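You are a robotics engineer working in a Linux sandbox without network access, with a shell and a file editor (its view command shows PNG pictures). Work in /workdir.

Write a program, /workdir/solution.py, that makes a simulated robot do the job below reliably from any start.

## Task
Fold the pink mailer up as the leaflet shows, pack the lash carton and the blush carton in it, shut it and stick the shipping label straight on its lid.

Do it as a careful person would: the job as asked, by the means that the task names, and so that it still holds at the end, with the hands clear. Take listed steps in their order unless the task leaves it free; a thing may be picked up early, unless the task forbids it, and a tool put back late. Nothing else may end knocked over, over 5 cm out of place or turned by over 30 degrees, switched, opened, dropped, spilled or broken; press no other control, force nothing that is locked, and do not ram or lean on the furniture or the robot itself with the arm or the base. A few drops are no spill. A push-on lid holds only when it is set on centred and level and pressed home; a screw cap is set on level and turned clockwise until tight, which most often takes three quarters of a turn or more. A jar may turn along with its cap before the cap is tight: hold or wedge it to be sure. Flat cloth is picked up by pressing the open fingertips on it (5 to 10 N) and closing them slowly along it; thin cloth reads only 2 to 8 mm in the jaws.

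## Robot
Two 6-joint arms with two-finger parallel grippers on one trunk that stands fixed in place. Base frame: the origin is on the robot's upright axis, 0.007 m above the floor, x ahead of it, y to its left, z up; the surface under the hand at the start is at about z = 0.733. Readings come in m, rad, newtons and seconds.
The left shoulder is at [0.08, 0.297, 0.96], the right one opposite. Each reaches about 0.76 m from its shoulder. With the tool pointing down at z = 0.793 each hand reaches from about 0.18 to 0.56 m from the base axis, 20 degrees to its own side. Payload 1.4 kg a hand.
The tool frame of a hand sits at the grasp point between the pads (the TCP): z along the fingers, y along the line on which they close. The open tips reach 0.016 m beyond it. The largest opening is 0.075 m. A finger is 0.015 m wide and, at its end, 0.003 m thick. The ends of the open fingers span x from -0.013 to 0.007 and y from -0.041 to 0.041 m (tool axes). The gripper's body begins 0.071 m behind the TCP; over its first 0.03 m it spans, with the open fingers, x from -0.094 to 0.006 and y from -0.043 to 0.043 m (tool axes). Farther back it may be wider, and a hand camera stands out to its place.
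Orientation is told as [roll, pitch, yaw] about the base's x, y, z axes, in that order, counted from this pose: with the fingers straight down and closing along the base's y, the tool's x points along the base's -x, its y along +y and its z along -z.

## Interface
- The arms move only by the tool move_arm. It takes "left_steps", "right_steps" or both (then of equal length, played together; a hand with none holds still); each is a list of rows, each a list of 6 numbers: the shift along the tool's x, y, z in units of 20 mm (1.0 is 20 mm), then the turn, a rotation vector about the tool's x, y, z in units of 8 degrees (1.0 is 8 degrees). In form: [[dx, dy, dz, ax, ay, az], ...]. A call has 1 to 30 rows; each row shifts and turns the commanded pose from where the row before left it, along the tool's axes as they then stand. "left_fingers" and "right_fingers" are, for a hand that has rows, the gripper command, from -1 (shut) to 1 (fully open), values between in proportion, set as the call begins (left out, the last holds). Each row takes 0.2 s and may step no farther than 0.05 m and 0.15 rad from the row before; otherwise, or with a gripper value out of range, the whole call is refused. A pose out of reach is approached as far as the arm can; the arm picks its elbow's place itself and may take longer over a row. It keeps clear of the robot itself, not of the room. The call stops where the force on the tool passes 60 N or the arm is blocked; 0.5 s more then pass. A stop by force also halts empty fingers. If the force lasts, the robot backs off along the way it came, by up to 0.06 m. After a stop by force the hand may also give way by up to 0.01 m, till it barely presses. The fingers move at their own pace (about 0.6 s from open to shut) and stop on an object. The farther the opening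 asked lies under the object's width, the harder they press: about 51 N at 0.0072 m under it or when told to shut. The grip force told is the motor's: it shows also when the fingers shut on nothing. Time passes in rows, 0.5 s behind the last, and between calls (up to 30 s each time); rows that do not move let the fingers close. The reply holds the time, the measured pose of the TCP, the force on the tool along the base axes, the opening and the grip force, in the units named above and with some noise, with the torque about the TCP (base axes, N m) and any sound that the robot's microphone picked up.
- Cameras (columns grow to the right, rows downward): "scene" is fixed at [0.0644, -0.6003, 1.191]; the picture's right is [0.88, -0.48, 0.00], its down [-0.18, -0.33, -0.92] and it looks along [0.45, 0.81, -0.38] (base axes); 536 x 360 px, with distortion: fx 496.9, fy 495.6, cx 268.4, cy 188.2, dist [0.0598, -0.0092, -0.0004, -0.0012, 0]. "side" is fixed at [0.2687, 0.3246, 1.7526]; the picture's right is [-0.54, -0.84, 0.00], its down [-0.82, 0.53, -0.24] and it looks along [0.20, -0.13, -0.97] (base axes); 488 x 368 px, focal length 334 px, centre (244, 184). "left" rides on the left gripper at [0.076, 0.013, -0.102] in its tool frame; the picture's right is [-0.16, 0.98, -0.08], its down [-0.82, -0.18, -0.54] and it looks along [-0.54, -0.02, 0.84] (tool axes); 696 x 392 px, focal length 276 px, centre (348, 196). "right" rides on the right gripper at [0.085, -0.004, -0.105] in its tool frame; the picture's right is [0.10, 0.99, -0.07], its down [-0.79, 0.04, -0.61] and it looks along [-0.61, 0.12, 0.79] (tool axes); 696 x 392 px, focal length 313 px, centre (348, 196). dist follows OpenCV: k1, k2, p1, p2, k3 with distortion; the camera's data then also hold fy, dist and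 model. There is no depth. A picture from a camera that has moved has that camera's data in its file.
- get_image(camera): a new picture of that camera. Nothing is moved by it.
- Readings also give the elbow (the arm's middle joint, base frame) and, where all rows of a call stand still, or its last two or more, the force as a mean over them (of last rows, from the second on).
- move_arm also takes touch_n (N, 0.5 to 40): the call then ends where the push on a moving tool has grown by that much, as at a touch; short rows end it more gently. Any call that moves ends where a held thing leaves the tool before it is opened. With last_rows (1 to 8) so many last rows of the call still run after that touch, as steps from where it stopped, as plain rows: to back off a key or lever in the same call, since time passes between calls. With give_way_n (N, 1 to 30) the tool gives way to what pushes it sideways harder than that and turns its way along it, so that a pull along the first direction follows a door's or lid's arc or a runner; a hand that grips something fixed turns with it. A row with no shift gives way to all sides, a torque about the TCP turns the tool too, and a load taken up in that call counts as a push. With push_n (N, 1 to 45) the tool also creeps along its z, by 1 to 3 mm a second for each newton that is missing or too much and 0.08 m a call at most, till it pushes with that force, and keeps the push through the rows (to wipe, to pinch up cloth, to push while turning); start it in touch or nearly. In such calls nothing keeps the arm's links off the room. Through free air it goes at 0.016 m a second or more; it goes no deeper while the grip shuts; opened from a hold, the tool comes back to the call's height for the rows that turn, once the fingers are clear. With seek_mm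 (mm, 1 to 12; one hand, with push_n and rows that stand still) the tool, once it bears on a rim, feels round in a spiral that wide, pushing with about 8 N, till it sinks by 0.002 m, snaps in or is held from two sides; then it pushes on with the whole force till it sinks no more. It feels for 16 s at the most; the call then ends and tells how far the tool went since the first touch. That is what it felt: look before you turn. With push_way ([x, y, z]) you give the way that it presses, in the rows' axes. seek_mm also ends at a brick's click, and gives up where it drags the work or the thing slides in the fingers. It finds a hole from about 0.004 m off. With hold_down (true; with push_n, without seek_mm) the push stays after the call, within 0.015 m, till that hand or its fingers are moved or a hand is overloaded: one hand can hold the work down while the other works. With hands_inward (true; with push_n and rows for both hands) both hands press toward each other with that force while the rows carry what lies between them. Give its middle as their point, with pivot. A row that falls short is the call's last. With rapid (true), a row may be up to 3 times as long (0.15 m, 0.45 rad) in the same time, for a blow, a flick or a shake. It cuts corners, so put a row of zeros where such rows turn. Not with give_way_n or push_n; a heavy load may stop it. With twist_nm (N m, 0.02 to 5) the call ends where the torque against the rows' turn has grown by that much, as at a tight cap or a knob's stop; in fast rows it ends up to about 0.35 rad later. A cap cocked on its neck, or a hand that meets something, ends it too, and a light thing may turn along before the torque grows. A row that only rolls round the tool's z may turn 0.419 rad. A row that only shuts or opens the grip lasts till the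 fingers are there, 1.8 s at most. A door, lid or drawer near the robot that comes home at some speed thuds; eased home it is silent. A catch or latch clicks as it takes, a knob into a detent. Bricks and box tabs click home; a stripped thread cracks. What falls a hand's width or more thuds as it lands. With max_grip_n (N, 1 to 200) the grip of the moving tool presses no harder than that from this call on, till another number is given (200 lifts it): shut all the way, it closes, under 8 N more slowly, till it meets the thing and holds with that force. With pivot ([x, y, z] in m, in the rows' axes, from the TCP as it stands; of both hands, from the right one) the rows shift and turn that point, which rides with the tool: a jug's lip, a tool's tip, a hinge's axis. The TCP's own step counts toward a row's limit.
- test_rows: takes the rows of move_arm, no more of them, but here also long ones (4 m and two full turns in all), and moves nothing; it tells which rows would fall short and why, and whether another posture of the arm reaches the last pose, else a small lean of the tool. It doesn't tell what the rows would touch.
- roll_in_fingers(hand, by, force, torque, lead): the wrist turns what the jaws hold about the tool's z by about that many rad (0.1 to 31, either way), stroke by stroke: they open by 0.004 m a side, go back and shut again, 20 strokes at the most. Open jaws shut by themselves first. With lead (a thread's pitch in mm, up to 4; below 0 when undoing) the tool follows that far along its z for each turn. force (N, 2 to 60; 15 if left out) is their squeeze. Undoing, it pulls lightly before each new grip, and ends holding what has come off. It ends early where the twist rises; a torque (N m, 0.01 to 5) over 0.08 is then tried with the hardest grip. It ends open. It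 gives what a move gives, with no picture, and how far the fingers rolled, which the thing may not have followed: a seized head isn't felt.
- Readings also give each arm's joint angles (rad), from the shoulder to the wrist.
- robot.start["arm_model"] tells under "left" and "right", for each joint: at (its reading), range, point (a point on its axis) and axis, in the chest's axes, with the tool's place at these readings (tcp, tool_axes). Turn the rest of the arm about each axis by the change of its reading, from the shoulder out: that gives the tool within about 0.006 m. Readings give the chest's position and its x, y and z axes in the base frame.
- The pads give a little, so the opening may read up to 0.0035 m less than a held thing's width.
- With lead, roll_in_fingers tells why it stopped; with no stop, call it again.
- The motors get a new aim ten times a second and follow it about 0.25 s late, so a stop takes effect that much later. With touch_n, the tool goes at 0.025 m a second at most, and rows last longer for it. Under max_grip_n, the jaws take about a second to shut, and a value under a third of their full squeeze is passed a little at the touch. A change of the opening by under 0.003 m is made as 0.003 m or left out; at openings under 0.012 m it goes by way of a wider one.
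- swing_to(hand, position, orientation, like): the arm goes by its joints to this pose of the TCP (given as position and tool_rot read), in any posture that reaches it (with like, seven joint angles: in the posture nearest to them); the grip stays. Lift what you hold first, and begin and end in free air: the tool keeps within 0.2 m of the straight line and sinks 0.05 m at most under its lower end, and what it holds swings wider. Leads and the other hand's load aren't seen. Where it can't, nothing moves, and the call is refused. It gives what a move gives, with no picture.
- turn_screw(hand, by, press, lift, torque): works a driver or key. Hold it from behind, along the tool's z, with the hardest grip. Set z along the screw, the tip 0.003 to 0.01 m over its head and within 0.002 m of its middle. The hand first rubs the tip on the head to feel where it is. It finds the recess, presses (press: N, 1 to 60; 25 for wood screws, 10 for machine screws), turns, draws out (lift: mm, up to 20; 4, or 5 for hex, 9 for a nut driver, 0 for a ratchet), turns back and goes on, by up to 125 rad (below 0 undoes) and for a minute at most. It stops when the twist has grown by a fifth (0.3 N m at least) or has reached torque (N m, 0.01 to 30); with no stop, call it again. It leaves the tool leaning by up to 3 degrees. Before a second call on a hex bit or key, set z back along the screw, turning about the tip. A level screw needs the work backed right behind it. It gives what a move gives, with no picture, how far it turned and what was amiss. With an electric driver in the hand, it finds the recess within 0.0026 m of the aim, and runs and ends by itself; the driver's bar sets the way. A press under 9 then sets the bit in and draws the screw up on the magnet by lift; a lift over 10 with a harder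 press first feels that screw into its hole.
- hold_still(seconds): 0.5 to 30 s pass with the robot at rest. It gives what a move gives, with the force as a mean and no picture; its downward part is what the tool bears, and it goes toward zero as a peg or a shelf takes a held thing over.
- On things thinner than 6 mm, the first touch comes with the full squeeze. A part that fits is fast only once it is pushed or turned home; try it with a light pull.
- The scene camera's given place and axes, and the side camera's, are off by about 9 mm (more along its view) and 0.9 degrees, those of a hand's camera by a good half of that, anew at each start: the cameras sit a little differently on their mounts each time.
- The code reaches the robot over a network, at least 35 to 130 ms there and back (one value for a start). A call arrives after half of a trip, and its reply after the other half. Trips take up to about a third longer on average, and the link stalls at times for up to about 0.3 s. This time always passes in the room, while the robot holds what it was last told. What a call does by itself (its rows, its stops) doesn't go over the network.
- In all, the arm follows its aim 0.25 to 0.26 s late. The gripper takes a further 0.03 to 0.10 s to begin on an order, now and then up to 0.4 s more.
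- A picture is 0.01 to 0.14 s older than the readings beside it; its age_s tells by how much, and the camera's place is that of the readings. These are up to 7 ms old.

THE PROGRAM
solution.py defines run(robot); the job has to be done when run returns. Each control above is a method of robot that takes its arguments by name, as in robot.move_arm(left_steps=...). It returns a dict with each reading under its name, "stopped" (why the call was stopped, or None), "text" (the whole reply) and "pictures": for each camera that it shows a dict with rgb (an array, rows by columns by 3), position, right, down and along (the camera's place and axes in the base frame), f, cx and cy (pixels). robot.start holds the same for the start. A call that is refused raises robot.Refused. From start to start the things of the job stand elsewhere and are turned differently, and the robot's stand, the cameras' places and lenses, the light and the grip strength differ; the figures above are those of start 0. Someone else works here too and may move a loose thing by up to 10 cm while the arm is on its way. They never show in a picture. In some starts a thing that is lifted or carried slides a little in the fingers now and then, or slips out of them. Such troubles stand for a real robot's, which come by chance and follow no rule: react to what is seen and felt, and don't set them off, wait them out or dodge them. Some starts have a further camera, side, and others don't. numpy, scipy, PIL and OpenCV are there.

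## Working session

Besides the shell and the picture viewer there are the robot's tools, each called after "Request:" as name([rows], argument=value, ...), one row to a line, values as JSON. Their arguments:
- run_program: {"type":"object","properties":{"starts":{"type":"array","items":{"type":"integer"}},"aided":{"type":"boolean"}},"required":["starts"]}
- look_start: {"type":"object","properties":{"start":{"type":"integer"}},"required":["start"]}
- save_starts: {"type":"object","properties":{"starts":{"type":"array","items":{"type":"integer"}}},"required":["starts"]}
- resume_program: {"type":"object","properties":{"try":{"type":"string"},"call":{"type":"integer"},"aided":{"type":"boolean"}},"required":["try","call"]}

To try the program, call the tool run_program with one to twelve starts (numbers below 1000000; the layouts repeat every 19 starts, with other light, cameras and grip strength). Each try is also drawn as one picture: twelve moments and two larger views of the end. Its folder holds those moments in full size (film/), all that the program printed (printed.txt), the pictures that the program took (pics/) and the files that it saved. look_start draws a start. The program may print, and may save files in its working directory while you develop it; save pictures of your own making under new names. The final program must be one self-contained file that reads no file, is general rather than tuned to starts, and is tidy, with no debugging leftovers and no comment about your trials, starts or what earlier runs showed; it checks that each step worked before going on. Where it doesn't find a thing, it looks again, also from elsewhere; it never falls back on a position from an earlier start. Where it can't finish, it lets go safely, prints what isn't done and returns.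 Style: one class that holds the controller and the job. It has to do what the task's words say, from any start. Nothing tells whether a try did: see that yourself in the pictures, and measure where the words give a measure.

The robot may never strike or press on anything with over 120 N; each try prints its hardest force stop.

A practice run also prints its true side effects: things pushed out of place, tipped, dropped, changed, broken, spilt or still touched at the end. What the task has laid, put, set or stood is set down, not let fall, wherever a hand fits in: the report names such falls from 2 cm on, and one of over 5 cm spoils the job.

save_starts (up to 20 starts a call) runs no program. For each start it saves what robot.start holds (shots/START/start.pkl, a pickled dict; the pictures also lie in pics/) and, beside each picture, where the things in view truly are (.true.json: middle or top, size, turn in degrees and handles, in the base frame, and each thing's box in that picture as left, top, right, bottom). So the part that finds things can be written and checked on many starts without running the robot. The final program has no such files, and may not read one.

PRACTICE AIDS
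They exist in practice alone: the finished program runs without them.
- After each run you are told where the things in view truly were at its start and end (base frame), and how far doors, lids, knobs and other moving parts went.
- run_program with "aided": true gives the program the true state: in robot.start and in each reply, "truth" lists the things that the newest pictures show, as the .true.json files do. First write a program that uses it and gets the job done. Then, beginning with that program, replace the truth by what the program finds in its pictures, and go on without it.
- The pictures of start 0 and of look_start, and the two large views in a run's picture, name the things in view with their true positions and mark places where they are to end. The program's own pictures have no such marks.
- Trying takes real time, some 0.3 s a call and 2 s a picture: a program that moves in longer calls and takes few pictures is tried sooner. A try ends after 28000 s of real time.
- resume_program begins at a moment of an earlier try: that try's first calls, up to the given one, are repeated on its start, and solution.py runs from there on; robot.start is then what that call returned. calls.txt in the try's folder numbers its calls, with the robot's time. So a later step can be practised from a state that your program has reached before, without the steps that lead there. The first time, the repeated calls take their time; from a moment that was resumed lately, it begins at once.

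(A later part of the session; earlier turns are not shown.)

```bash
cd /workdir && python3 - <<'E'
s=open('src/e_fold.py').read()
a=s.index('    def bend_front_wall'); b=s.index('    def on_lid_corner')
s=s[:a].rstrip()+'''
        self.move(right=[self.on_front_wall("right", 68, (0, 0, -9))])
        self.hold_lid()
        self.move(right=[self.on_front_wall("right", 68)])
        self.move(fingers={"right": 20}, right=[self.on_front_wall("right", 68, back=back) for back in (0, 0, 60)]); status(self, "free", "left")

'''+s[b:]
s=s.replace('''for back in (0, 0, 0, 50)]); status(self, "off", "left")

    def raise_back_wall''','''for back in (0, 0, 0, 50)]); status(self, "off", "left")
        wall = lambda angle, press=0: self.on_front_wall("right", angle, (0, 0, -press), at=(-30, O('ay', -15), 0))
        self.move(right=[wall(70, 6)] + [wall(O('fw', 130), 6)] * 4, left=[self.shifted("left", (-30, 0, 20))]); status(self, "bent", "right"); snap(self, "r t")
        self.move(right=[wall(90, 2), wall(64)])

    def raise_back_wall''')
s=s.replace("push * slant(np.interp(angle, (75, 110, 150), (85, 50, 22)), 90))","push * slant(min(90, 184 - 1.08 * angle), 90))")
open('src/e_fold.py','w').write(s)
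s=open('dev/e10.py').read()
s=s.replace("lambda:(j.take_lid(),j.bend_front_wall())","j.take_lid")
open('dev/e10.py','w').write(s)
E
./m.sh ajar n=9 k=6 | ./f.sh | tail -n +4
```

```text
[6 70.8] under l[-3 -4 -4] w30.1 bw=19 lfe=38 | 
[7 71.7] grip l[ 1 -4 0] w2.4 bw=19 lfe=42 | 
[8 74.2] 50 l[-1 1 0] w2.4 box[-0 1 -0] -0 bw=19 fw=51 lfe=41 | 
[9 76.9] over l[ 0 3 -1] w2.3 box[ 2 1 -0] -2 bw=16 fw=51 lfe=40 | 
[11 79.1] pinch r[0 0 1] w2.5 box[2 3 0] -3 bw=17 fw=50 lfe=40 | 
[12 80.6] off l[ 1 -1 -3] w26.0 box[-3 8 4] -2 tilt4 bw=17 fw=45 | 
[13 84.7] bent r[-11 13 4] w2.4 box[-12 16 2] -1 tilt1 bw=18 fw=123 low=-4 BENT{'r': 4} | 
[15 89.9] by l[-4 -6 -3] w72.0 box[-1 3 0] -1 bw=15 fw=46 BENT{'l': 3} | 
[16 91.2] in l[-7 -3 -2] w72.0 box[0 3 1] -2 tilt1 bw=16 fw=46 BENT{'l': 2} | L.fin>left_wing:0
[17 92.9] swung l[ 2 -5 -4] w27.0 r[ 0 0 -1] w2.4 box[ 1 -1 20] -2 tilt18 bw=21 fw=64 llw=3 | L.fin>left_wing:3 
[18 94.0] swung l[ 1 -4 -4] w9.2 r[-6 -2 2] w2.4 box[-5 -9 38] -1 tilt28 bw=25 fw=77 llw=13 | L.fin>left_wing:2 
[19 95.1] swung l[-3 -2 -5] w9.0 r[-4 -6 -3] w2.4 box[ -5 -24 48] -0 tilt42 bw=30 fw=96 llw=7 | L.fin>left_wing:1 
[20 96.2] swung l[-4 -6 -5] w9.0 r[-4 -7 -1] w2.4 box[ -5 -33 56] 0 tilt52 bw=34 fw=108 llw=6 | L.fin>left_wing:1 
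[21 97.1] lid l[-3 -4 -6] w2.5 r[-4 -7 -2] w2.4 box[ -5 -33 55] 0 tilt53 bw=34 fw=109 llw=11 | 
[22 99.0] over l[ 2 -7 -6] w2.5 r[ 5 -8 -11] w2.5 box[ 4 -25 31] 2 tilt4 bw=127 fw=65 llw=6 low=-4 l=-3 | 
[23 104.0] held l[ 1 -5 -6] w2.5 r[ 3 -5 -6] w2.4 box[ 1 -21 33] 2 tilt5 bw=131 fw=61 lbe=7 llw=7 l=-3 | 
[25 107.4] back l[-1 -3 -2] w2.5 r[-2 -3 2] w2.4 box[-3 -2 2] 0 tilt2 bw=77 fw=64 llw=11 | 
[29 110.2] deep l[-6 2 1] w30.0 box[ 1 1 -0] -0 bw=72 fw=66 llw=4 BENT{'l': 7} | L.fin>tuck:2
[30 111.1] grip l[-6 1 3] w2.8 box[ 1 2 -0] -1 bw=75 fw=66 llw=3 l=5 BENT{'l': 3} | L.fin>tuck:3 
[32 113.5] lid held l[-7 0 3] w2.8 box[ 1 2 -0] -1 bw=92 fw=68 llw=3 l=-4 | 
[34 115.7] free l[-8 0 3] w2.7 box[ 1 2 -0] -1 bw=92 fw=68 llw=3 l=-3 | 
[37 117.4] by r[ 3 -3 -3] w0.0 bw=91 fw=68 llw=3 l=-3 | 
[38 119.7] 10 r[-6 -6 2] w0.0 box[ 1 1 -0] -0 bw=91 fw=138 llw=3 l=-3 | 
[39 120.6] 18 r[-6 -7 4] w0.0 box[ 1 1 -0] -0 bw=91 fw=139 llw=3 l=-3 rfe=-3 | 
[40 121.5] 26 r[-6 -9 6] w0.0 box[ 1 1 -0] -0 bw=91 fw=141 llw=3 l=-3 rfe=-4 | 
[41 127.5] held r[ -6 -13 3] w0.0 box[ 1 1 -0] -0 bw=91 fw=140 lfe=-3 llw=3 rfe=-5 | 
[42 130.0] off r[ 2 -2 -4] w0.0 box[ 1 1 -0] -0 bw=91 fw=83 llw=3 | 
[46 134.8] at r[ 0 -4 0] w0.0 bw=91 fw=82 llw=3 | FEED:9
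[47 139.1] 90 r[-24 5 13] w0.0 box[ 0 -1 -0] -0 bw=90 fw=82 llw=3 rbe=12 | 
[48 140.8] 140 r[-9 11 13] w0.0 box[ 0 -1 -0] -0 bw=90 fw=82 llw=3 rbe=12 | R.fin>lid:1
[49 143.9] off r[-2 -2 0] w0.0 box[ 0 -1 -0] -0 bw=90 fw=81 llw=3 rbe=12 | R.fin>lid:0
RETRY
[53 147.7] at r[ 1 -5 -3] w0.0 bw=90 fw=81 llw=3 rbe=12 | FEED:12
[54 152.0] 90 r[-24 5 13] w0.0 bw=90 fw=80 llw=3 rbe=21 | 
[55 153.7] 140 r[-7 11 12] w0.0 bw=89 fw=80 llw=3 rbe=21 | 
[56 156.8] off r[-2 -2 0] w0.0 bw=89 fw=80 llw=3 rbe=20 | 
RETRY
[60 160.8] at r[ 1 -5 -4] w0.0 bw=89 fw=80 llw=3 rbe=20 | FEED:15
[61 164.9] 90 r[-24 5 13] w0.0 bw=89 fw=79 llw=3 rbe=22 | 
[62 166.6] 140 r[-7 11 12] w0.0 bw=89 fw=79 llw=3 rbe=22 | 
[63 169.7] off r[-2 -2 0] w0.0 bw=89 fw=79 llw=3 rbe=22 | 
RETRY
until:1580 <<lambda>:1583 <<lambda>:1595 <experiment:1629 RuntimeError('step failed')
took 11 s
```

```bash
cd /workdir && python3 - <<'E'
s=open('src/e_fold.py').read()
s=s.replace('''        self.move(speed=100, **{hand: [point(a, 2.5) for a in (15, 35, 55, 75, 95)]}); status(self, 90, hand)''','''        snap(self, "t", 2, (100, 50, 40))
        for a in (15, 35, 55, 75, 95):
            self.move(speed=100, **{hand: [point(a, 2.5)]}); status(self, a, hand); snap(self, "r", 2, (100, 50, 40))''')
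open('/tmp/e_dbg.py','w').write(s)
E
cp src/e_fold.py /tmp/e_keep.py; cp /tmp/e_dbg.py src/e_fold.py; ./m.sh crease n=9 k=1 nokeep=1 | head -7; cp /tmp/e_keep.py src/e_fold.py; python3 -c "
import cv2; im=cv2.imread('/workdir/v/rep.png'); cv2.imwrite('/workdir/v/rep.png',im[:720])"
```

```text
[1 134.9] at r[ 0 -4 0] F[ 3 -9 1] w0.0  bw=91 fw=82 lbe=14 lfe=12 llw=3 | FEED:9
[2 135.8] 15 r[ -4 -27 -7] F[-0 6 -1] w0.0  bw=91 fw=82 lbe=14 lfe=12 llw=3 rbe=11 | R.tip>right_back_ear:2 R.fing>right_back_ear:2
[3 136.9] 35 r[ -9 -20 -4] F[-1 5 -1] w0.0 box[-0 -1 -0] -0 bw=90 fw=82 lbe=14 lfe=13 llw=3 rbe=10 | R.fing>right_back_ear:1
[4 138.0] 55 r[-13 -13 0] F[-1 4 -1] w0.0 box[ 0 -1 -0] -0 bw=90 fw=82 lbe=14 lfe=13 llw=3 rbe=10 | 
[5 139.3] 75 r[-19 -4 9] F[ 2 -0 -2] w0.0 box[ 0 -1 -0] -0 bw=90 fw=82 lbe=14 lfe=13 llw=3 rbe=10 | 
[6 141.2] 95 r[-24 5 13] F[ 5 -2 1] w0.0 box[ 0 -1 -0] -0 bw=90 fw=82 lbe=14 lfe=13 llw=3 rbe=10 | 
[7 142.9] 140 r[-9 11 13] F[ 3 -2 1] w0.0 box[ 0 -1 -0] -0 bw=90 fw=81 lbe=14 lfe=13 llw=3 rbe=10 | R.fin>lid:1
```

View /workdir/v/rep.png

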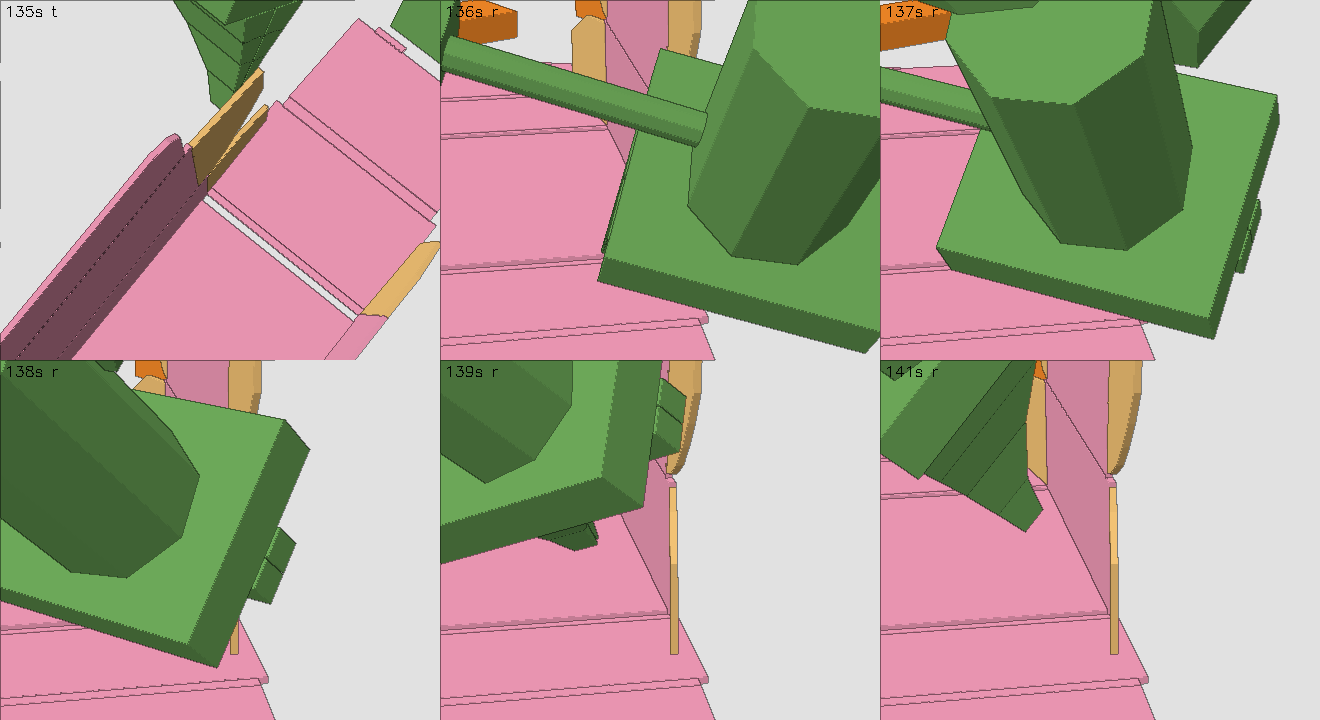

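```bash
cd /workdir && sed -i 's/\[point(a, 2.5) for a in (15, 35, 55, 75, 95)\]/[point(a, min(2.5, O("e0", 0.5) + a \/ O("e1", 50))) for a in (15, 35, 55, 75, 95)]/' src/e_fold.py && ./b.sh 99 && DROP=' F\[.*?\]|\|.*| l(be|fe|lw)=-?\d+| BENT.*?}' python3 sw.py crease 'seen|RETRY' n=9 k=1 crease=.5,1 e0=.3,.8 e1=35,60
```

```text
.5 .3 35 :: seen box[0 -0 -0] -0 bw=90 fw=82 rbe=8 ; RETRY ; seen box[-0 -0 -0] -0 bw=90 fw=80 rbe=8 ; RETRY ; seen box[-0 -0 -0] -0 bw=90 fw=79 rbe=8 ; RETRY ; until:1580 <<lambda>:1583 <<lambda>:1595 <experiment:1629 R
.5 .3 60 :: seen box[0 -0 -0] -0 bw=90 fw=81 rbe=8 ; RETRY ; seen box[-0 -0 -0] -0 bw=90 fw=80 rbe=19 ; RETRY ; seen box[0 -0 -0] -0 bw=85 fw=79 l=5 rbe=87 ; seen box[-0 -0 -0] -0 bw=83 fw=70 l=8 rbe=87 rfe=85 ; seen box
.5 .8 35 :: seen box[0 -0 -0] -0 bw=90 fw=81 rbe=9 ; RETRY ; seen box[0 -0 -0] -0 bw=90 fw=80 rbe=19 ; RETRY ; seen box[0 -0 -0] -0 bw=90 fw=79 rbe=21 ; RETRY ; until:1580 <<lambda>:1583 <<lambda>:1595 <experiment:1629 R
.5 .8 60 :: seen box[0 -0 -0] -0 bw=90 fw=81 rbe=9 ; RETRY ; seen box[0 -0 -0] -0 bw=90 fw=80 rbe=19 ; RETRY ; seen box[0 -0 -0] -0 bw=84 fw=79 l=7 rbe=87 ; seen box[-0 -0 -0] 0 bw=82 fw=71 l=8 rbe=87 rfe=85 ; seen box[0
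1 .3 35 :: seen box[0 -2 -0] -1 bw=87 fw=80 rbe=87 ; seen box[0 -0 -0] -0 bw=85 fw=79 l=5 rbe=86 rfe=77 ; seen box[0 -0 -0] 0 bw=85 fw=83 l=4 rbe=86 rfe=76
1 .3 60 :: seen box[0 -2 -0] -1 bw=88 fw=80 rbe=6 ; RETRY ; seen box[0 -0 -0] -0 bw=87 fw=79 rbe=86 ; seen box[-0 -0 -0] -0 bw=86 fw=79 l=4 rbe=85 rfe=74 ; seen box[0 -0 -0] 0 bw=86 fw=83 l=4 rbe=85 rfe=74
1 .8 35 :: seen box[0 -2 -0] -1 bw=87 fw=80 rbe=87 ; seen box[0 -0 -0] 0 bw=85 fw=79 l=5 rbe=86 rfe=78 ; seen box[0 -0 -0] 0 bw=85 fw=83 l=5 rbe=86 rfe=77
1 .8 60 :: seen box[0 -2 -0] -1 bw=88 fw=80 rbe=8 ; RETRY ; seen box[0 -0 -0] 0 bw=87 fw=79 rbe=86 ; seen box[0 -0 -0] -0 bw=85 fw=79 l=5 rbe=85 rfe=76 ; seen box[0 -0 -0] 0 bw=85 fw=83 l=4 rbe=85 rfe=76
```

```bash
cd /workdir && cat > t54.py <<'E'
from lib import *
import glob
D=[]
for run in sorted(glob.glob('runs/08[2-9]_*')):
    try: L=pickle.load(open(run+'/log.pkl','rb'))
    except Exception: continue
    for name,k,r,st in L:
        if name!='move_arm' or not st or r['stopped']: continue
        s=pickle.loads(st)
        for h in SIDE:
            rows=k.get(h+'_steps')
            if not rows or len(rows)<2 or np.any(s['goal'][h][1]) or s['aim'][h][2,3]<800 or 1<r[h+'_gripper_width']*1e3<12: continue
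            a=s['aim'][h]; b=a@invert(nudge(np.array(rows[-1])*([20]*3+[8*DEG]*3)))
            rd=pose(1e3*np.array(r[h+'_position']),Rotation.from_euler('xyz',r[h+'_tool_rot']).as_matrix()@DOWN)
            q=[arm_joints(h,x)[0] for x in(a,b,rd)]; D.append(np.r_[(q[0]-q[1])/.2,q[0]-q[2]])
D=np.array(D); print(len(D)); np.set_printoptions(precision=4)
for i in range(6):
    v,e=D[:,i],D[:,6+i]; out=[]
    for lo,hi in((.02,.1),(.1,.2),(.2,.35),(.35,.5),(.5,1)):
        m=(abs(v)>lo)&(abs(v)<hi); out.append((np.median(e[m&(v>0)])-np.median(e[m&(v<0)]))/2 if (m&(v>0)).sum()>3 and (m&(v<0)).sum()>3 else np.nan)
    print(i,np.array(out))
E
python3 t54.py
```

```text
568
0 [ 0.0029  0.0028  0.003   0.0017 -0.0012]
1 [0.0044 0.0053 0.0054 0.0075 0.0051]
2 [0.0035 0.0033 0.0037 0.0046 0.0061]
3 [0.0032 0.0036 0.0033 0.0021 0.0045]
4 [0.0033 0.0041 0.0044 0.0043 0.0069]
5 [0.0047 0.0049 0.0041 0.0038 0.0038]
```

```bash
cd /workdir && sed -i 's/\[5.5,5.5,5,1.5,1.3,1.0\]\[i\]/[5.5,5.5,5,.75,.75,.6][i]/; s/\[.35,.35,.35,.08,.04,.04\]/[.25,.4,.3,.04,.04,.04]/; s/jf=1.5/jf=1.2/' rep.py && DROP=' F\[.*?\]|\|.*| l(be|fe|lw)=-?\d+| BENT.*?}| box.*?\] -?\d+|seen' python3 sw.py crease 'seen|RETRY' n=9 k=1 crease=.5,1 e0=.3,.8 e1=35,60
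```

```text
.5 .3 35 :: bw=84 fw=81 l=6 rbe=87 ; bw=84 fw=71 l=6 rbe=87 rfe=85 ; bw=85 fw=83 l=5 rbe=86 rfe=85
.5 .3 60 :: bw=86 fw=81 l=4 rbe=87 ; bw=86 fw=73 l=4 rbe=86 rfe=85 ; bw=86 fw=83 l=4 rbe=86 rfe=85
.5 .8 35 :: bw=84 fw=81 l=6 rbe=87 ; bw=84 fw=71 l=6 rbe=87 rfe=85 ; bw=84 fw=83 l=6 rbe=86 rfe=85
.5 .8 60 :: bw=85 fw=81 l=5 rbe=87 ; bw=85 fw=72 l=5 rbe=86 rfe=85 ; bw=85 fw=83 l=5 rbe=86 rfe=85
1 .3 35 :: bw=87 fw=80 rbe=86 ; bw=87 fw=81 l=3 rbe=86 rfe=61 ; bw=87 fw=83 l=3 rbe=85 rfe=61
1 .3 60 :: bw=87 fw=80 rbe=86 ; bw=87 fw=81 l=3 rbe=86 rfe=61 ; bw=87 fw=83 l=3 rbe=85 rfe=61
1 .8 35 :: bw=87 fw=80 l=3 rbe=86 ; bw=87 fw=81 l=3 rbe=86 rfe=64 ; bw=87 fw=83 l=3 rbe=85 rfe=64
1 .8 60 :: bw=87 fw=80 l=3 rbe=86 ; bw=87 fw=81 l=3 rbe=86 rfe=61 ; bw=87 fw=83 l=3 rbe=85 rfe=61
```

```bash
cd /workdir && sed -i 's/min(2.5, O("e0", 0.5) + a \/ O("e1", 50))/0.6 + a \/ 50/; s/\[point(120, 2.5)\] + \[point(150, 2.5)\] \* 3/[point(120, 2.8)] + [point(150, 3.2)] * 3/' src/e_fold.py && ./m.sh ajar n=9 k=11 > /tmp/o.txt; ./f.sh < /tmp/o.txt | tail -n +35
```

```text
[53 149.3] at r[ 0 -1 0] w0.0 bw=85 fw=81 llw=3 l=5 | 
[54 151.8] 90 r[ -4 -14 -2] w0.0 bw=85 fw=85 llw=3 l=5 rfe=103 | R.fing>right_front_ear:0
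[55 153.5] 140 r[10 -8 -4] w0.0 box[-0 -1 -0] -0 bw=85 fw=74 llw=3 l=5 rfe=152 | R.j5>tuck:4
[56 155.4] off r[ 0 -2 -3] w0.0 box[-0 -1 -0] -0 bw=85 fw=74 llw=3 l=5 rfe=85 | R.j5>tuck:4 R.slider>right_wing:2
[61 160.9] upright r[ 0 -1 -5] w0.0 bw=85 fw=83 llw=3 l=4 rfe=85 | 
[64 162.6] lid held l[-7 0 2] w2.7 box[ 2 -3 -0] -1 bw=86 fw=83 llw=3 l=3 rfe=85 | 
[65 166.1] by r[ 0 -1 0] w66.0 box[ 2 -3 -0] -1 bw=86 fw=82 llw=3 l=3 rfe=85 | 
[66 167.2] lifted l[-5 -1 -4] w2.7 box[-0 -0 22] -2 tilt20 bw=68 fw=82 llw=3 rfe=85 | 
[67 168.3] at r[ 6 -3 -6] w66.1 box[-11 -1 21] -2 tilt17 bw=71 fw=82 llw=3 rfe=85 row=3 | R.fing>right_inner:1
[68 170.4] hold l[-16 -2 3] w2.7 box[-8 -7 1] -1 bw=85 fw=82 llw=3 l=3 rfe=84 riw=3 row=3 rwt=3 | R.fing>right_inner:2 
[69 171.5] pinch r[-4 4 7] w2.2 l[-15 -3 2] w2.7 box[-5 -9 -0] -0 bw=83 fw=82 llw=3 l=4 rfe=84 riw=5 row=27 rwt=6 | R.fing>right_inner:2
[70 174.2] up r[-2 5 4] w2.4 l[-14 -3 1] w2.7 box[-4 -9 -0] -0 bw=83 fw=81 llw=3 l=5 rwt=3 | 
[72 177.4] off r[-3 -1 -2] w30.0 l[-13 -2 1] w2.7 box[ -3 -10 -0] -0 bw=82 fw=81 llw=3 l=5 rfe=85 row=46 | 
[75 178.7] under r[0 0 0] w0.0 bw=82 fw=80 llw=3 l=5 rfe=85 row=46 | 
[76 180.4] up r[-5 1 3] w0.0 bw=82 fw=80 llw=3 l=6 riw=4 rwt=6 | R.fin>right_inner:0 
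[77 181.5] open r[-6 0 0] w63.9 bw=82 fw=80 llw=3 l=6 riw=9 rwt=11 | 
[78 182.4] 55 r[ 2 -1 -4] w63.9 bw=82 fw=80 llw=3 l=6 riw=12 rwt=43 | 
[79 183.5] 105 r[ 4 -1 -3] w58.0 bw=82 fw=81 llw=3 l=6 riw=36 rwt=72 | 
[80 184.4] 48 r[ 2 -3 -9] w48.1 box[ 1 -0 -0] -0 bw=82 fw=81 llw=3 l=6 riw=55 rwt=82 | 
[81 185.1] 38 r[ 2 -7 -8] w38.1 box[ 1 -0 -0] -0 bw=82 fw=82 llw=3 l=6 riw=71 rwt=81 | 
[82 185.8] 29 r[ 2 -10 -4] w29.3 box[ 1 -0 -0] -0 bw=82 fw=82 llw=3 l=6 riw=81 rwt=81 | 
[83 186.9] soft r[ 1 -14 -7] w8.5 box[ 1 -0 -0] -0 bw=82 fw=82 llw=3 l=6 riw=114 rwt=66 | 
 ! 84 188.4 ['heard: click, click']
[84 188.4] pressed 14 r[ 1 -14 -6] w8.9 box[ 1 -0 -0] -0 bw=83 fw=83 llw=3 l=5 | 
[89 194.7] free r[ 0 -4 -4] w8.6 box[-2 9 3] 1 tilt2 bw=83 fw=83 BENT{'l': 3} | R.slider>right_outer:7 L.slider>tuck:7
[90 196.4] air r[ 1 -5 -6] w8.6 box[ 1 7 38] 0 tilt2 bw=83 fw=84 | 
[91 198.5] hold r[ 1 -7 -3] w8.6 box[0 5 0] 1 bw=84 fw=84 | R.slider>right_outer:11
[94 201.2] at l[-3 -2 -4] w0.0 box[ 0 -1 0] 0 bw=83 fw=84 | R.slider>right_outer:14 
[95 205.3] 90 l[4 4 4] w0.0 box[ 0 -3 1] 1 tilt1 bw=83 fw=84 lbe=103 | R.slider>right_outer:14 L.fing>left_back_ear:2
[96 207.0] 140 l[-5 5 2] w0.0 box[ 1 -1 1] -0 tilt1 bw=83 fw=84 lbe=152 | L.fing>left_back_ear:1 R.slider>right_outer:14 
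[97 210.1] off l[-2 -1 -2] w0.0 box[ 1 -2 1] 0 tilt1 bw=83 fw=84 | R.slider>right_outer:15 
[101 215.5] at l[-3 1 -1] w0.0 box[ 0 -0 1] 0 tilt1 bw=84 fw=84 | R.slider>right_outer:16 
[102 217.8] 90 l[ 0 -7 -1] w0.0 box[1 1 1] -1 tilt1 bw=84 fw=84 lfe=95 | R.slider>right_outer:17 
[103 219.5] 140 l[-10 -5 -3] w0.0 box[ 1 -1 1] 0 tilt1 bw=84 fw=84 lfe=152 | R.slider>right_outer:17 
[104 221.6] off l[-1 -2 -3] w0.0 box[ 0 -1 1] 0 tilt1 bw=84 fw=84 lfe=85 | R.slider>right_outer:17 L.slider>left_wing:2
[108 225.4] by l[-3 0 -1] w66.0 box[0 0 1] -0 tilt1 bw=84 fw=84 lfe=85 | R.slider>right_outer:16 
[109 226.5] lifted r[ 1 -4 -5] w8.5 box[-0 10 47] -2 tilt3 bw=84 fw=84 lfe=85 | R.slider>right_outer:16 
[110 227.6] at l[-3 1 -1] w66.0 box[ 1 9 45] -2 tilt3 bw=84 fw=84 lfe=85 | 
[111 229.7] hold r[ 3 -6 -3] w8.6 box[1 8 2] -2 tilt2 bw=84 fw=84 lfe=85 liw=4 low=7 lwt=5 | R.slider>right_outer:10
[112 230.8] pinch l[ 7 -1 4] w2.5 r[ 3 -6 -4] w8.7 box[2 8 3] -2 tilt1 bw=84 fw=84 lfe=85 liw=5 low=26 lwt=6 | R.slider>right_outer:16 
[113 233.5] up l[ 0 -3 -1] w2.5 r[ 3 -6 -4] w8.7 box[1 7 3] -2 tilt1 bw=84 fw=84 lwt=3 | R.slider>right_outer:21 
[115 236.7] off l[-1 1 -2] w30.0 r[ 2 -7 -4] w8.6 box[0 5 1] -1 tilt1 bw=83 fw=84 lfe=85 low=45 | R.slider>right_outer:18 
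[118 238.0] under l[-4 1 -1] w0.0 box[ 0 -0 1] 0 tilt1 bw=83 fw=84 lfe=85 low=44 | R.slider>right_outer:14 
[119 239.7] up l[0 0 1] w0.0 box[ 0 -0 1] 0 tilt1 bw=83 fw=84 liw=3 lwt=4 | R.slider>right_outer:14 L.fin>left_inner:1 
[120 240.8] open l[ 3 -1 0] w63.9 box[ 0 -0 1] -0 tilt1 bw=84 fw=84 liw=7 lwt=8 | R.slider>right_outer:15 
[121 241.7] 55 l[-5 -2 -3] w63.9 box[ 0 -1 1] 0 tilt1 bw=84 fw=84 liw=12 lwt=41 | R.slider>right_outer:15 
[122 242.8] 105 l[-6 -2 -2] w58.1 box[ 0 -1 1] 0 tilt1 bw=84 fw=84 liw=12 | R.slider>right_outer:16 
[123 243.7] 48 l[-5 -3 -4] w48.0 box[ 0 -1 1] 0 tilt1 bw=84 fw=84 liw=42 | R.slider>right_outer:16 
[124 244.4] 38 l[-2 -8 -6] w38.1 box[ 0 -1 1] 0 tilt1 bw=84 fw=84 liw=58 | R.slider>right_outer:16 
[125 245.1] 29 l[-1 -8 -1] w29.2 box[ 1 -0 1] -0 tilt1 bw=84 fw=84 liw=68 | R.slider>right_outer:16 
[126 246.2] soft l[ 1 -9 -3] w8.5 box[2 1 1] -1 tilt1 bw=84 fw=84 liw=111 lwt=69 | R.slider>right_outer:16 
 ! 127 247.7 ['heard: click, click']
[127 247.7] pressed 14 l[ 0 -10 -6] w9.0 box[2 1 0] -1 bw=84 fw=84 | R.slider>right_outer:19 L.slider>left_top:8
took 25 s
```

```bash
cd /workdir && python3 - <<'E'
s=open('src/e_fold.py').read()
s=s.replace('''so that it stays ajar; tells whether the finger held on."""''','''so that it stays ajar."""''')
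s=s.replace('''        held = np.linalg.norm(self.tip(hand)[:3, 3] - path[-1][0][:3, 3]) < 14
        status(self, f"V {held}", hand)
''','''        status(self, "V", hand)
''').replace("        return held\n","")
s=s.replace('''            if self.prise("left", self.by_edge("left", -95, 82 * way), 52):
                if self.pinch("left", self.by_edge("left", -95, 90 * way, pitch), 52):
                    break
''','''            self.prise("left", self.by_edge("left", -95, 82 * way), 52)
            if self.pinch("left", self.by_edge("left", -95, 90 * way, pitch), 52):
                break
''')
open('src/e_fold.py','w').write(s)
s=open('dev/e10.py').read()
s=s.replace("yield 'rside',lambda:j.roll_side('right')","yield 'rside',lambda:(j.hold_lid(),j.roll_side('right'))")
open('dev/e10.py','w').write(s)
E
./m.sh lside n=9 > /tmp/o.txt; sed 's/R.slider>right_outer:[0-9]*//' /tmp/o.txt | ./f.sh | sed 's/ bw=8. fw=8.//'
```

```text
[1 250.6] off l[-4 -1 -4] w40.0 box[-1 -2 1] 1 tilt1 | L.slider>left_top:1 
[2 252.7] off r[ 0 -1 -4] w40.0 box[-13 -13 0] 1 | 
[7 258.8] 6 l[-6 -4 0] w0.0 | 
[8 259.9] 15 l[-7 -4 0] w0.0 box[-0 0 2] -0 tilt1 | 
[9 261.0] 25 l[-7 -4 0] w0.0 box[-0 0 2] -0 tilt1 | 
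[10 264.3] off | 
[12 268.7] 6 r[ 0 -4 1] w0.0 box[-0 1 0] -0 | 
[13 269.8] 15 r[ 1 -4 1] w0.0 box[-0 1 0] -0 | 
[14 270.9] 25 r[ 3 -4 0] w0.0 box[0 1 3] -0 tilt2 | 
[15 274.2] off box[-0 1 0] -0 | 
[20 278.1] hold r[-1 1 0] w2.5 box[-0 2 0] 0 | 
[22 282.7] back l[-4 1 -2] w0.0 box[-0 2 -0] 0 l=-49 | 
[23 285.6] off l[-1 -2 0] w0.0 box[-0 2 0] 0 l=-26 | 
[33 295.7] over (18, np.float64(-21.150000000000002)) l[-1 -1 0] w72.0 l=-26 | 
[35 297.9] grip l[-1 -1 0] w47.9 l=-25 | 
[36 298.8] up l[ 0 -4 -5] w48.0 l=-25 | 
[41 307.5] down l[-2 0 0] w48.0 l=-25 | 
 lash carton [24. 2. 12.] -180 0 blush carton [-454. 150. 9.] 20 0 shipping label [257. 139. 75.] -37 0
[51 317.1] over (18, np.float64(8.0)) l[ 0 -1 -1] w74.0 l=-25 | 
[53 319.3] grip l[-1 1 2] w49.9 l=-25 | 
[54 320.2] up l[-1 1 -1] w49.9 l=-25 | 
[59 328.5] down l[-2 0 2] w49.9 l=-24 | 
 lash carton [24. 2. 12.] -180 0 blush carton [-54. 2. 12.] -90 0 shipping label [257. 139. 75.] -37 0
[67 336.4] hold r[-1 2 0] w2.5 box[-1 2 0] 0 l=-23 | 
[68 342.7] at l[-2 5 4] w65.9 box[1 2 0] -0 bw=86 fw=90 llw=5 l=-11 | L.fing>left_wing:4 L.fin>left_wing:6
[69 344.2] pushed l[-6 9 -1] w65.6 box[-1 1 2] 1 tilt2 bw=91 fw=91 llw=18 l=8 tf=-9 | L.fin>left_wing:6 R.j5>tuck:4
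[70 345.9] off l[0 1 1] w66.0 box[-1 1 0] 1 bw=91 fw=89 llw=5 l=-3 | R.j5>tuck:3 L.fin>left_wing:6
[73 351.8] at l[ 0 0 -1] w66.0 bw=91 fw=89 llw=4 l=-3 | 
[74 353.3] 90 l[ 3 0 -2] w66.0 box[-0 0 2] -0 tilt2 bw=91 fw=91 llw=97 l=-5 | L.fing>left_wing:1 
[75 354.2] 135 l[-3 9 3] w66.0 bw=83 fw=90 llw=127 l=-8 | 
[76 355.5] 170 l[-9 1 2] w7.2 bw=87 fw=90 llw=170 l=4 | L.fin>lid:4 
[77 361.6] off l[0 1 0] w66.0 bw=86 fw=90 llw=96 l=-4 | 
[85 369.2] hold l[0 3 2] w2.6 box[0 4 0] 0 llw=95 l=-4 | 
[86 374.5] at r[ 1 1 -4] w66.0 box[0 4 0] 0 llw=95 l=-3 rlw=4 | R.fing>right_wing:2
[87 376.0] 90 r[-8 -4 -3] w66.0 box[1 3 2] -0 tilt2 bw=91 fw=91 llw=95 l=-5 rlw=102 | R.fing>right_wing:1 
[88 376.9] 135 r[1 7 0] w66.0 box[1 3 0] -0 bw=83 fw=90 llw=95 l=-8 rlw=127 | 
[89 378.2] 170 r[9 1 0] w7.4 box[1 3 0] -0 llw=95 l=3 rlw=171 | R.fin>lid:2 
[90 384.3] off r[-1 -1 -2] w66.0 box[1 4 0] 0 bw=83 fw=90 llw=94 l=-5 rlw=83 | 
[93 386.8] at r[23 8 6] w36.1 box[-1 1 -0] 1 bw=83 fw=90 llw=94 l=-5 rlw=83 BENT{'r': 6} | 
[95 391.2] 90 r[-1 -1 -1] w0.0 box[-2 1 0] 1 bw=88 fw=90 llw=94 l=-5 rlw=83 BENT{'r': 6} | 
[96 393.1] 45 r[-2 -2 -4] w0.0 box[-1 1 0] 1 bw=88 fw=90 llw=94 l=-5 rlw=83 | 
[97 394.4] off r[-2 1 -2] w36.0 box[-1 1 0] 1 bw=88 fw=90 llw=94 l=-5 rlw=83 | 
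[104 401.9] behind l[0 0 0] w0.0 box[ 1 -6 0] 3 llw=93 l=-3 rlw=83 | 
[108 405.9] over r[ 0 0 -8] w66.0 box[ 1 -6 0] 3 llw=93 rlw=83 | R.fing>tuck:1
[109 408.2] 88 r[ 14 4 -34] w66.0 box[ 12 -32 6] -10 tilt6 bw=91 fw=88 llw=93 l=9 rlw=83 | R.fing>tuck:1 R.fin>tuck:2 
[110 409.3] bent r[ 14 15 -37] w66.0 box[ 10 -34 0] -9 bw=91 fw=88 llw=93 l=7 rlw=83 BENT{'r': 3} | R.fin>tuck:1
[111 410.2] grip r[ 10 -4 -25] w44.0 box[ 6 -49 0] -10 bw=91 fw=88 llw=93 l=6 rlw=83 | 
[112 412.3] 50 r[ 20 -22 -42] w44.0 box[ -4 -169 0] 2 bw=91 fw=88 llw=93 l=8 rlw=83 | R.fin>tuck:1 R.fin>lid:1 R.slider>tuck:1 R.wrist>tuck:1
[113 413.6] 68 r[ -2 -11 -17] w44.0 box[ 3 -209 0] -17 bw=91 fw=88 llw=93 l=15 rlw=83 | R.wrist>tuck:4 R.j4>tuck:13
[114 415.3] 70 r[ 15 -17 -27] w48.0 box[ 2 -212 0] -17 bw=91 fw=88 llw=93 l=6 rlw=83 | R.j4>tuck:13 R.wrist>tuck:3 R.slider>lid:2
[115 416.2] 72 r[ 12 -12 -23] w70.0 box[ 2 -212 0] -17 bw=91 fw=88 llw=93 l=6 rlw=83 | 
[116 417.3] shut r[ 29 -29 -40] w70.0 box[ 2 -212 0] -17 bw=91 fw=88 llw=93 l=5 rlw=83 | 
[117 424.3] held r[ 28 -29 -39] w70.0 box[ 2 -212 0] -17 bw=90 fw=87 llw=92 l=5 rlw=83 | 
[118 425.8] off r[ 1 0 -9] w70.0 box[ 2 -212 0] -17 bw=90 fw=87 llw=92 l=5 rlw=83 | 
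FAILED shut
took 22 s
```

```bash
cd /workdir && python3 - <<'E'
s=open('src/e_fold.py').read()
a=s.index('    def leave_side'); b=s.index('    def press_ridge')
s=s[:a]+s[b:]
s=s.replace('''    def place_of(self, hand):''','''    def panel(self, name, **angles):
        """A panel's frame in the mailer's, with some creases at other angles; wing stands for the left wing."""
        return folded({**self.angles, **angles, "left wing": angles.get("wing", 0)})[name]

    def place_of(self, hand):''')
open('src/e_fold.py','w').write(s)
s=open('dev/e10.py').read()
s=s.replace("j.leave_side('left'),j.leave_side('right')","[j.let_go(h,(0,-20,90),40) for h in SIDE]")
open('dev/e10.py','w').write(s)
s=open('src/f_lid.py').read()
s=s.replace('''folded({"back": 90, "lid": lid + 2.5 * push * np.cos(angle * DEG), "left wing": angle})["left wing"]''','''self.panel("left wing", lid=lid + 2.5 * push * np.cos(angle * DEG), wing=angle)''')
s=s.replace('''folded({"back": 90, "lid": lid, "tuck": angle})["tuck"]''','''self.panel("tuck", lid=lid, tuck=angle)''')
s=s.replace("(-115, 56 - 2.7 * lid, 215)","(-115, carry(self.panel(\"lid\"), (0, 270, 0))[1], 215)")
open('src/f_lid.py','w').write(s)
s=open('src/f_pack.py').read()
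s=s.replace('''folded({"back": 90, "lid": angle})["lid"]''','''self.panel("lid", lid=angle)''')
open('src/f_pack.py','w').write(s)
E
./m.sh lside n=9 > /tmp/o.txt; sed 's/R.slider>right_outer:[0-9]*//' /tmp/o.txt | ./f.sh | sed 's/ fw=[89].//' | tail -n +40 | head -24; grep -E "bw=" runs/078_start9/out.txt | ./f.sh | sed -E 's/ [lr](be|fe|iw|ow|wt)=[0-9]+//g'
```

```text
[98 395.1] off r[-3 0 -2] w36.0 box[-1 1 0] -1 bw=83 llw=94 l=-3 rlw=95 tf=46 | 
[106 403.3] behind l[-1 0 -1] w0.0 box[15 -8 0] -0 bw=83 llw=93 l=-4 rlw=94 tf=45 | L.fing>lid:1 L.slider>left_wing:0
[109 406.2] over r[-1 0 0] w66.0 box[16 -9 0] -0 bw=83 llw=93 l=-4 rlw=94 tf=45 | 
[110 407.9] 88 r[ 11 8 -23] w66.0 box[ 17 -11 0] -0 bw=83 llw=93 rlw=94 tf=48 | L.slider>left_wing:1 R.slider>tuck:6
[111 409.0] bent r[ 3 22 -7] w66.1 box[ 23 -17 6] 4 tilt6 bw=83 llw=93 l=-7 rlw=94 tf=66 BENT{'r': 6} | L.fing>lid:0 R.slider>tuck:4 L.slider>left_wing:1
[112 409.9] grip r[ 5 18 7] w44.8 box[ 23 -17 0] 4 bw=83 llw=93 rlw=94 tf=51 BENT{'r': 4} | R.slider>tuck:10 R.fin>tuck:9
[113 412.0] 50 r[ 3 11 16] w44.8 box[ 16 -16 8] 1 tilt8 bw=83 llw=93 l=49 rlw=94 tf=47 | R.slider>tuck:6 R.fin>tuck:5
[114 413.3] 68 r[ 2 9 16] w45.0 box[ 14 -14 11] 1 tilt11 bw=83 llw=93 l=72 rlw=94 tf=46 | R.slider>tuck:6 R.fin>tuck:5 L.fing>back:1 R.fing>front:1
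[115 415.0] 70 r[ 1 33 31] w50.2 box[13 -8 12] 1 tilt13 bw=83 llw=93 l=58 rlw=93 tf=30 | R.fin>tuck:9 R.fing>front:3 L.fing>back:3 R.slider>tuck:14
[116 415.9] 72 r[-1 14 13] w70.4 box[12 -9 5] 1 tilt5 bw=83 llw=93 l=70 rlw=93 tf=-9 | L.fing>back:2 R.slider>tuck:6 R.fin>tuck:4 
[117 417.0] shut r[ 0 0 -3] w70.3 box[12 -6 0] 1 bw=83 llw=93 l=101 rlw=93 tf=-44 | L.fing>back:0 R.fin>tuck:4 
[118 424.0] held r[ 0 0 -3] w70.3 box[13 -6 0] 1 bw=83 llw=92 l=101 rlw=93 tf=-43 | 
[119 425.5] off r[ 1 1 -3] w70.0 box[ 11 -13 0] 0 bw=83 llw=92 l=56 rlw=93 tf=32 | L.fing>back:3 R.fing>tuck:6 R.fin>tuck:1 
FAILED shut
took 21 s
[192 340.6] behind r[55 64 40] w0.0 box[-1 -3 0] -1 bw=90 fw=90 llw=96 rlw=97 tf=44
[194 343.1] over l[-19 65 228] w66.1 box[-1 -3 0] -1 bw=90 fw=90 llw=96 rlw=97 tf=44
[195 345.1] 88 l[-22 35 172] w66.1 box[-1 -3 0] -1 bw=91 fw=90 llw=96 l=11 rlw=97 tf=96
[196 346.3] bent l[-20 32 151] w66.4 box[-1 -1 1] -1 bw=91 fw=90 llw=96 l=18 rlw=97 tf=116
[197 347.5] grip l[-22 22 142] w44.4 box[-3 3 0] -5 bw=91 llw=96 l=15 rlw=95 tf=118
[198 349.7] 50 l[-24 -18 94] w44.7 box[-3 4 0] -5 bw=91 fw=90 llw=96 l=58 rlw=95 tf=120
[200 352.4] 68 l[-17 -22 83] w44.2 box[ 5 10 1] -7 bw=91 fw=90 llw=96 l=66 rlw=95 tf=116
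[201 354.2] 70 l[-18 -40 75] w48.3 box[ 2 -3 0] -6 bw=91 fw=89 llw=96 l=81 rlw=95 tf=98
[202 355.2] 72 l[-21 -48 79] w70.3 box[-0 -4 0] -5 bw=91 fw=89 llw=96 l=82 rlw=95 tf=97
[203 356.4] shut l[-18 -49 62] w70.1 box[-0 -2 0] -5 bw=91 fw=89 llw=96 l=92 rlw=95 tf=88
[204 364.0] held l[-18 -49 62] w70.1 box[-0 -2 0] -5 bw=91 fw=89 llw=96 l=92 rlw=95 tf=88
[205 365.6] off l[-22 -55 122] w70.1 box[ 1 -3 0] -5 bw=91 fw=89 llw=96 l=92 rlw=95 tf=88
```

```bash
cd /workdir && python3 - <<'E'
s=open('rep.py').read()
s=s.replace("            lk=s.relax>2;","            if all(s.relax[s.names.index(h+' top')]>2 for h in S.SIDE): s.relax[:2]=9\n            lk=s.relax>2;")
open('rep.py','w').write(s)
s=open('src/f_lid.py').read()
s=s.replace('''carry(folded({"back": 90, "lid": lid, "tuck": tuck})[panel], (-20''','''carry(self.panel(panel, lid=lid, tuck=tuck), (-20''')
s=s.replace("(0, push, -press), (0, np.sign(radius)","(0, push * O('tp', 1), -press), (0, np.sign(radius)").replace("push=(0, -push, 0))\n        self.move(fingers={other: 0}","push=(0, -push * O('bp', 1), 0))\n        self.move(fingers={other: 0}")
open('src/f_lid.py','w').write(s)
E
./m.sh lside n=9 > /tmp/o.txt; sed 's/R.slider>right_outer:[0-9]*//' /tmp/o.txt | ./f.sh | sed 's/ fw=[89].//' | tail -n +37 | head -30
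```

```text
[94 387.5] at r[-2 -4 -1] w36.0 bw=90 llw=94 l=-5 rlw=96 BENT{'r': 7} | 
[96 391.9] 90 r[-3 -2 1] w2.6 bw=90 llw=94 l=-4 rlw=95 tf=90 BENT{'r': 7} | 
[97 393.8] 45 r[-3 0 1] w2.5 box[ 0 -1 0] -0 bw=90 llw=94 rlw=95 tf=47 | 
[98 395.1] off r[-2 1 -2] w36.0 bw=90 llw=94 rlw=95 tf=47 | 
[104 401.9] behind l[ 0 1 -1] w0.0 box[-0 -1 0] 1 bw=90 llw=93 rlw=95 tf=46 | L.slider>lid:0
[107 404.8] over r[-1 0 0] w66.0 box[-0 -1 0] 1 bw=90 llw=93 rlw=95 tf=46 | 
[108 406.5] 88 r[ 5 1 -6] w66.0 box[-0 -1 0] 1 bw=91 llw=93 l=11 rlw=95 tf=95 | 
[109 407.6] bent r[ 5 10 -3] w66.1 box[-0 -1 0] 1 bw=91 llw=93 l=8 rlw=95 tf=131 BENT{'r': 3} | 
[110 408.5] grip r[5 0 2] w44.0 box[-0 -1 0] 1 bw=91 llw=93 l=11 rlw=95 tf=118 | 
[111 410.6] 50 r[ 6 -6 -13] w44.5 box[-0 -1 0] 1 bw=91 llw=93 l=60 rlw=94 tf=116 | 
[112 411.9] 68 r[ 5 -2 -2] w43.7 box[-1 -0 0] 1 bw=90 llw=93 l=72 rlw=94 tf=116 | 
[113 413.6] 70 r[ 5 3 -3] w48.1 box[-1 -3 0] 0 bw=91 llw=93 l=70 rlw=94 tf=103 | 
[114 414.5] 72 r[ 4 6 -2] w70.1 box[-1 -3 0] 0 bw=91 llw=93 l=71 rlw=94 tf=102 | 
[115 415.6] shut r[7 3 0] w70.0 box[ 1 -5 -0] 0 bw=91 llw=93 l=92 rlw=94 tf=88 | 
[116 422.6] held r[6 4 0] w70.1 box[ 1 -5 -0] 0 bw=90 llw=92 l=92 rlw=94 tf=87 | 
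[117 424.1] off r[ 2 1 -2] w70.0 box[ 1 -5 0] 0 bw=90 llw=92 l=92 rlw=94 tf=87 | 
[123 432.8] before 25 -15 1 r[1 0 0] w26.0 bw=90 llw=92 l=92 rlw=93 tf=88 | 
[125 434.8] grip r[1 0 1] w0.0 bw=90 llw=92 l=91 rlw=93 tf=88 | FEED:18
[127 439.6] above r[0 0 1] w0.0 bw=90 llw=92 l=91 rlw=93 tf=88 | FEED:19 GHOST:12 L.fin>R.j5:11 L.fing>R.slider:16 L.tip>R.slider:39
[129 441.3] down r[2 2 0] w0.0 bw=90 llw=92 l=91 rlw=93 tf=88 | 
[130 443.6] press l[ 0 -1 2] w0.0 r[1 1 0] w0.0 bw=90 llw=91 l=92 rlw=93 tf=87 | 
[131 445.3] out r[1 3 0] w14.0 bw=90 llw=91 l=92 rlw=93 tf=87 | R.fing>front:1 
[132 447.0] away r[-1 0 -2] w14.0 bw=90 llw=91 l=92 rlw=93 tf=87 | GHOST:4
[134 455.8] dabbed l[ 0 0 -3] w0.0 bw=90 llw=91 l=92 rlw=92 tf=87 | GHOST:18
 lash carton [23. 2. 12.] -179 0 blush carton [-54. -0. 12.] -89 0 shipping label [248. 133. 75.] -37 0
took 20 s
```

```bash
cd /workdir
./b.sh 23
```

```text
(no output)
```

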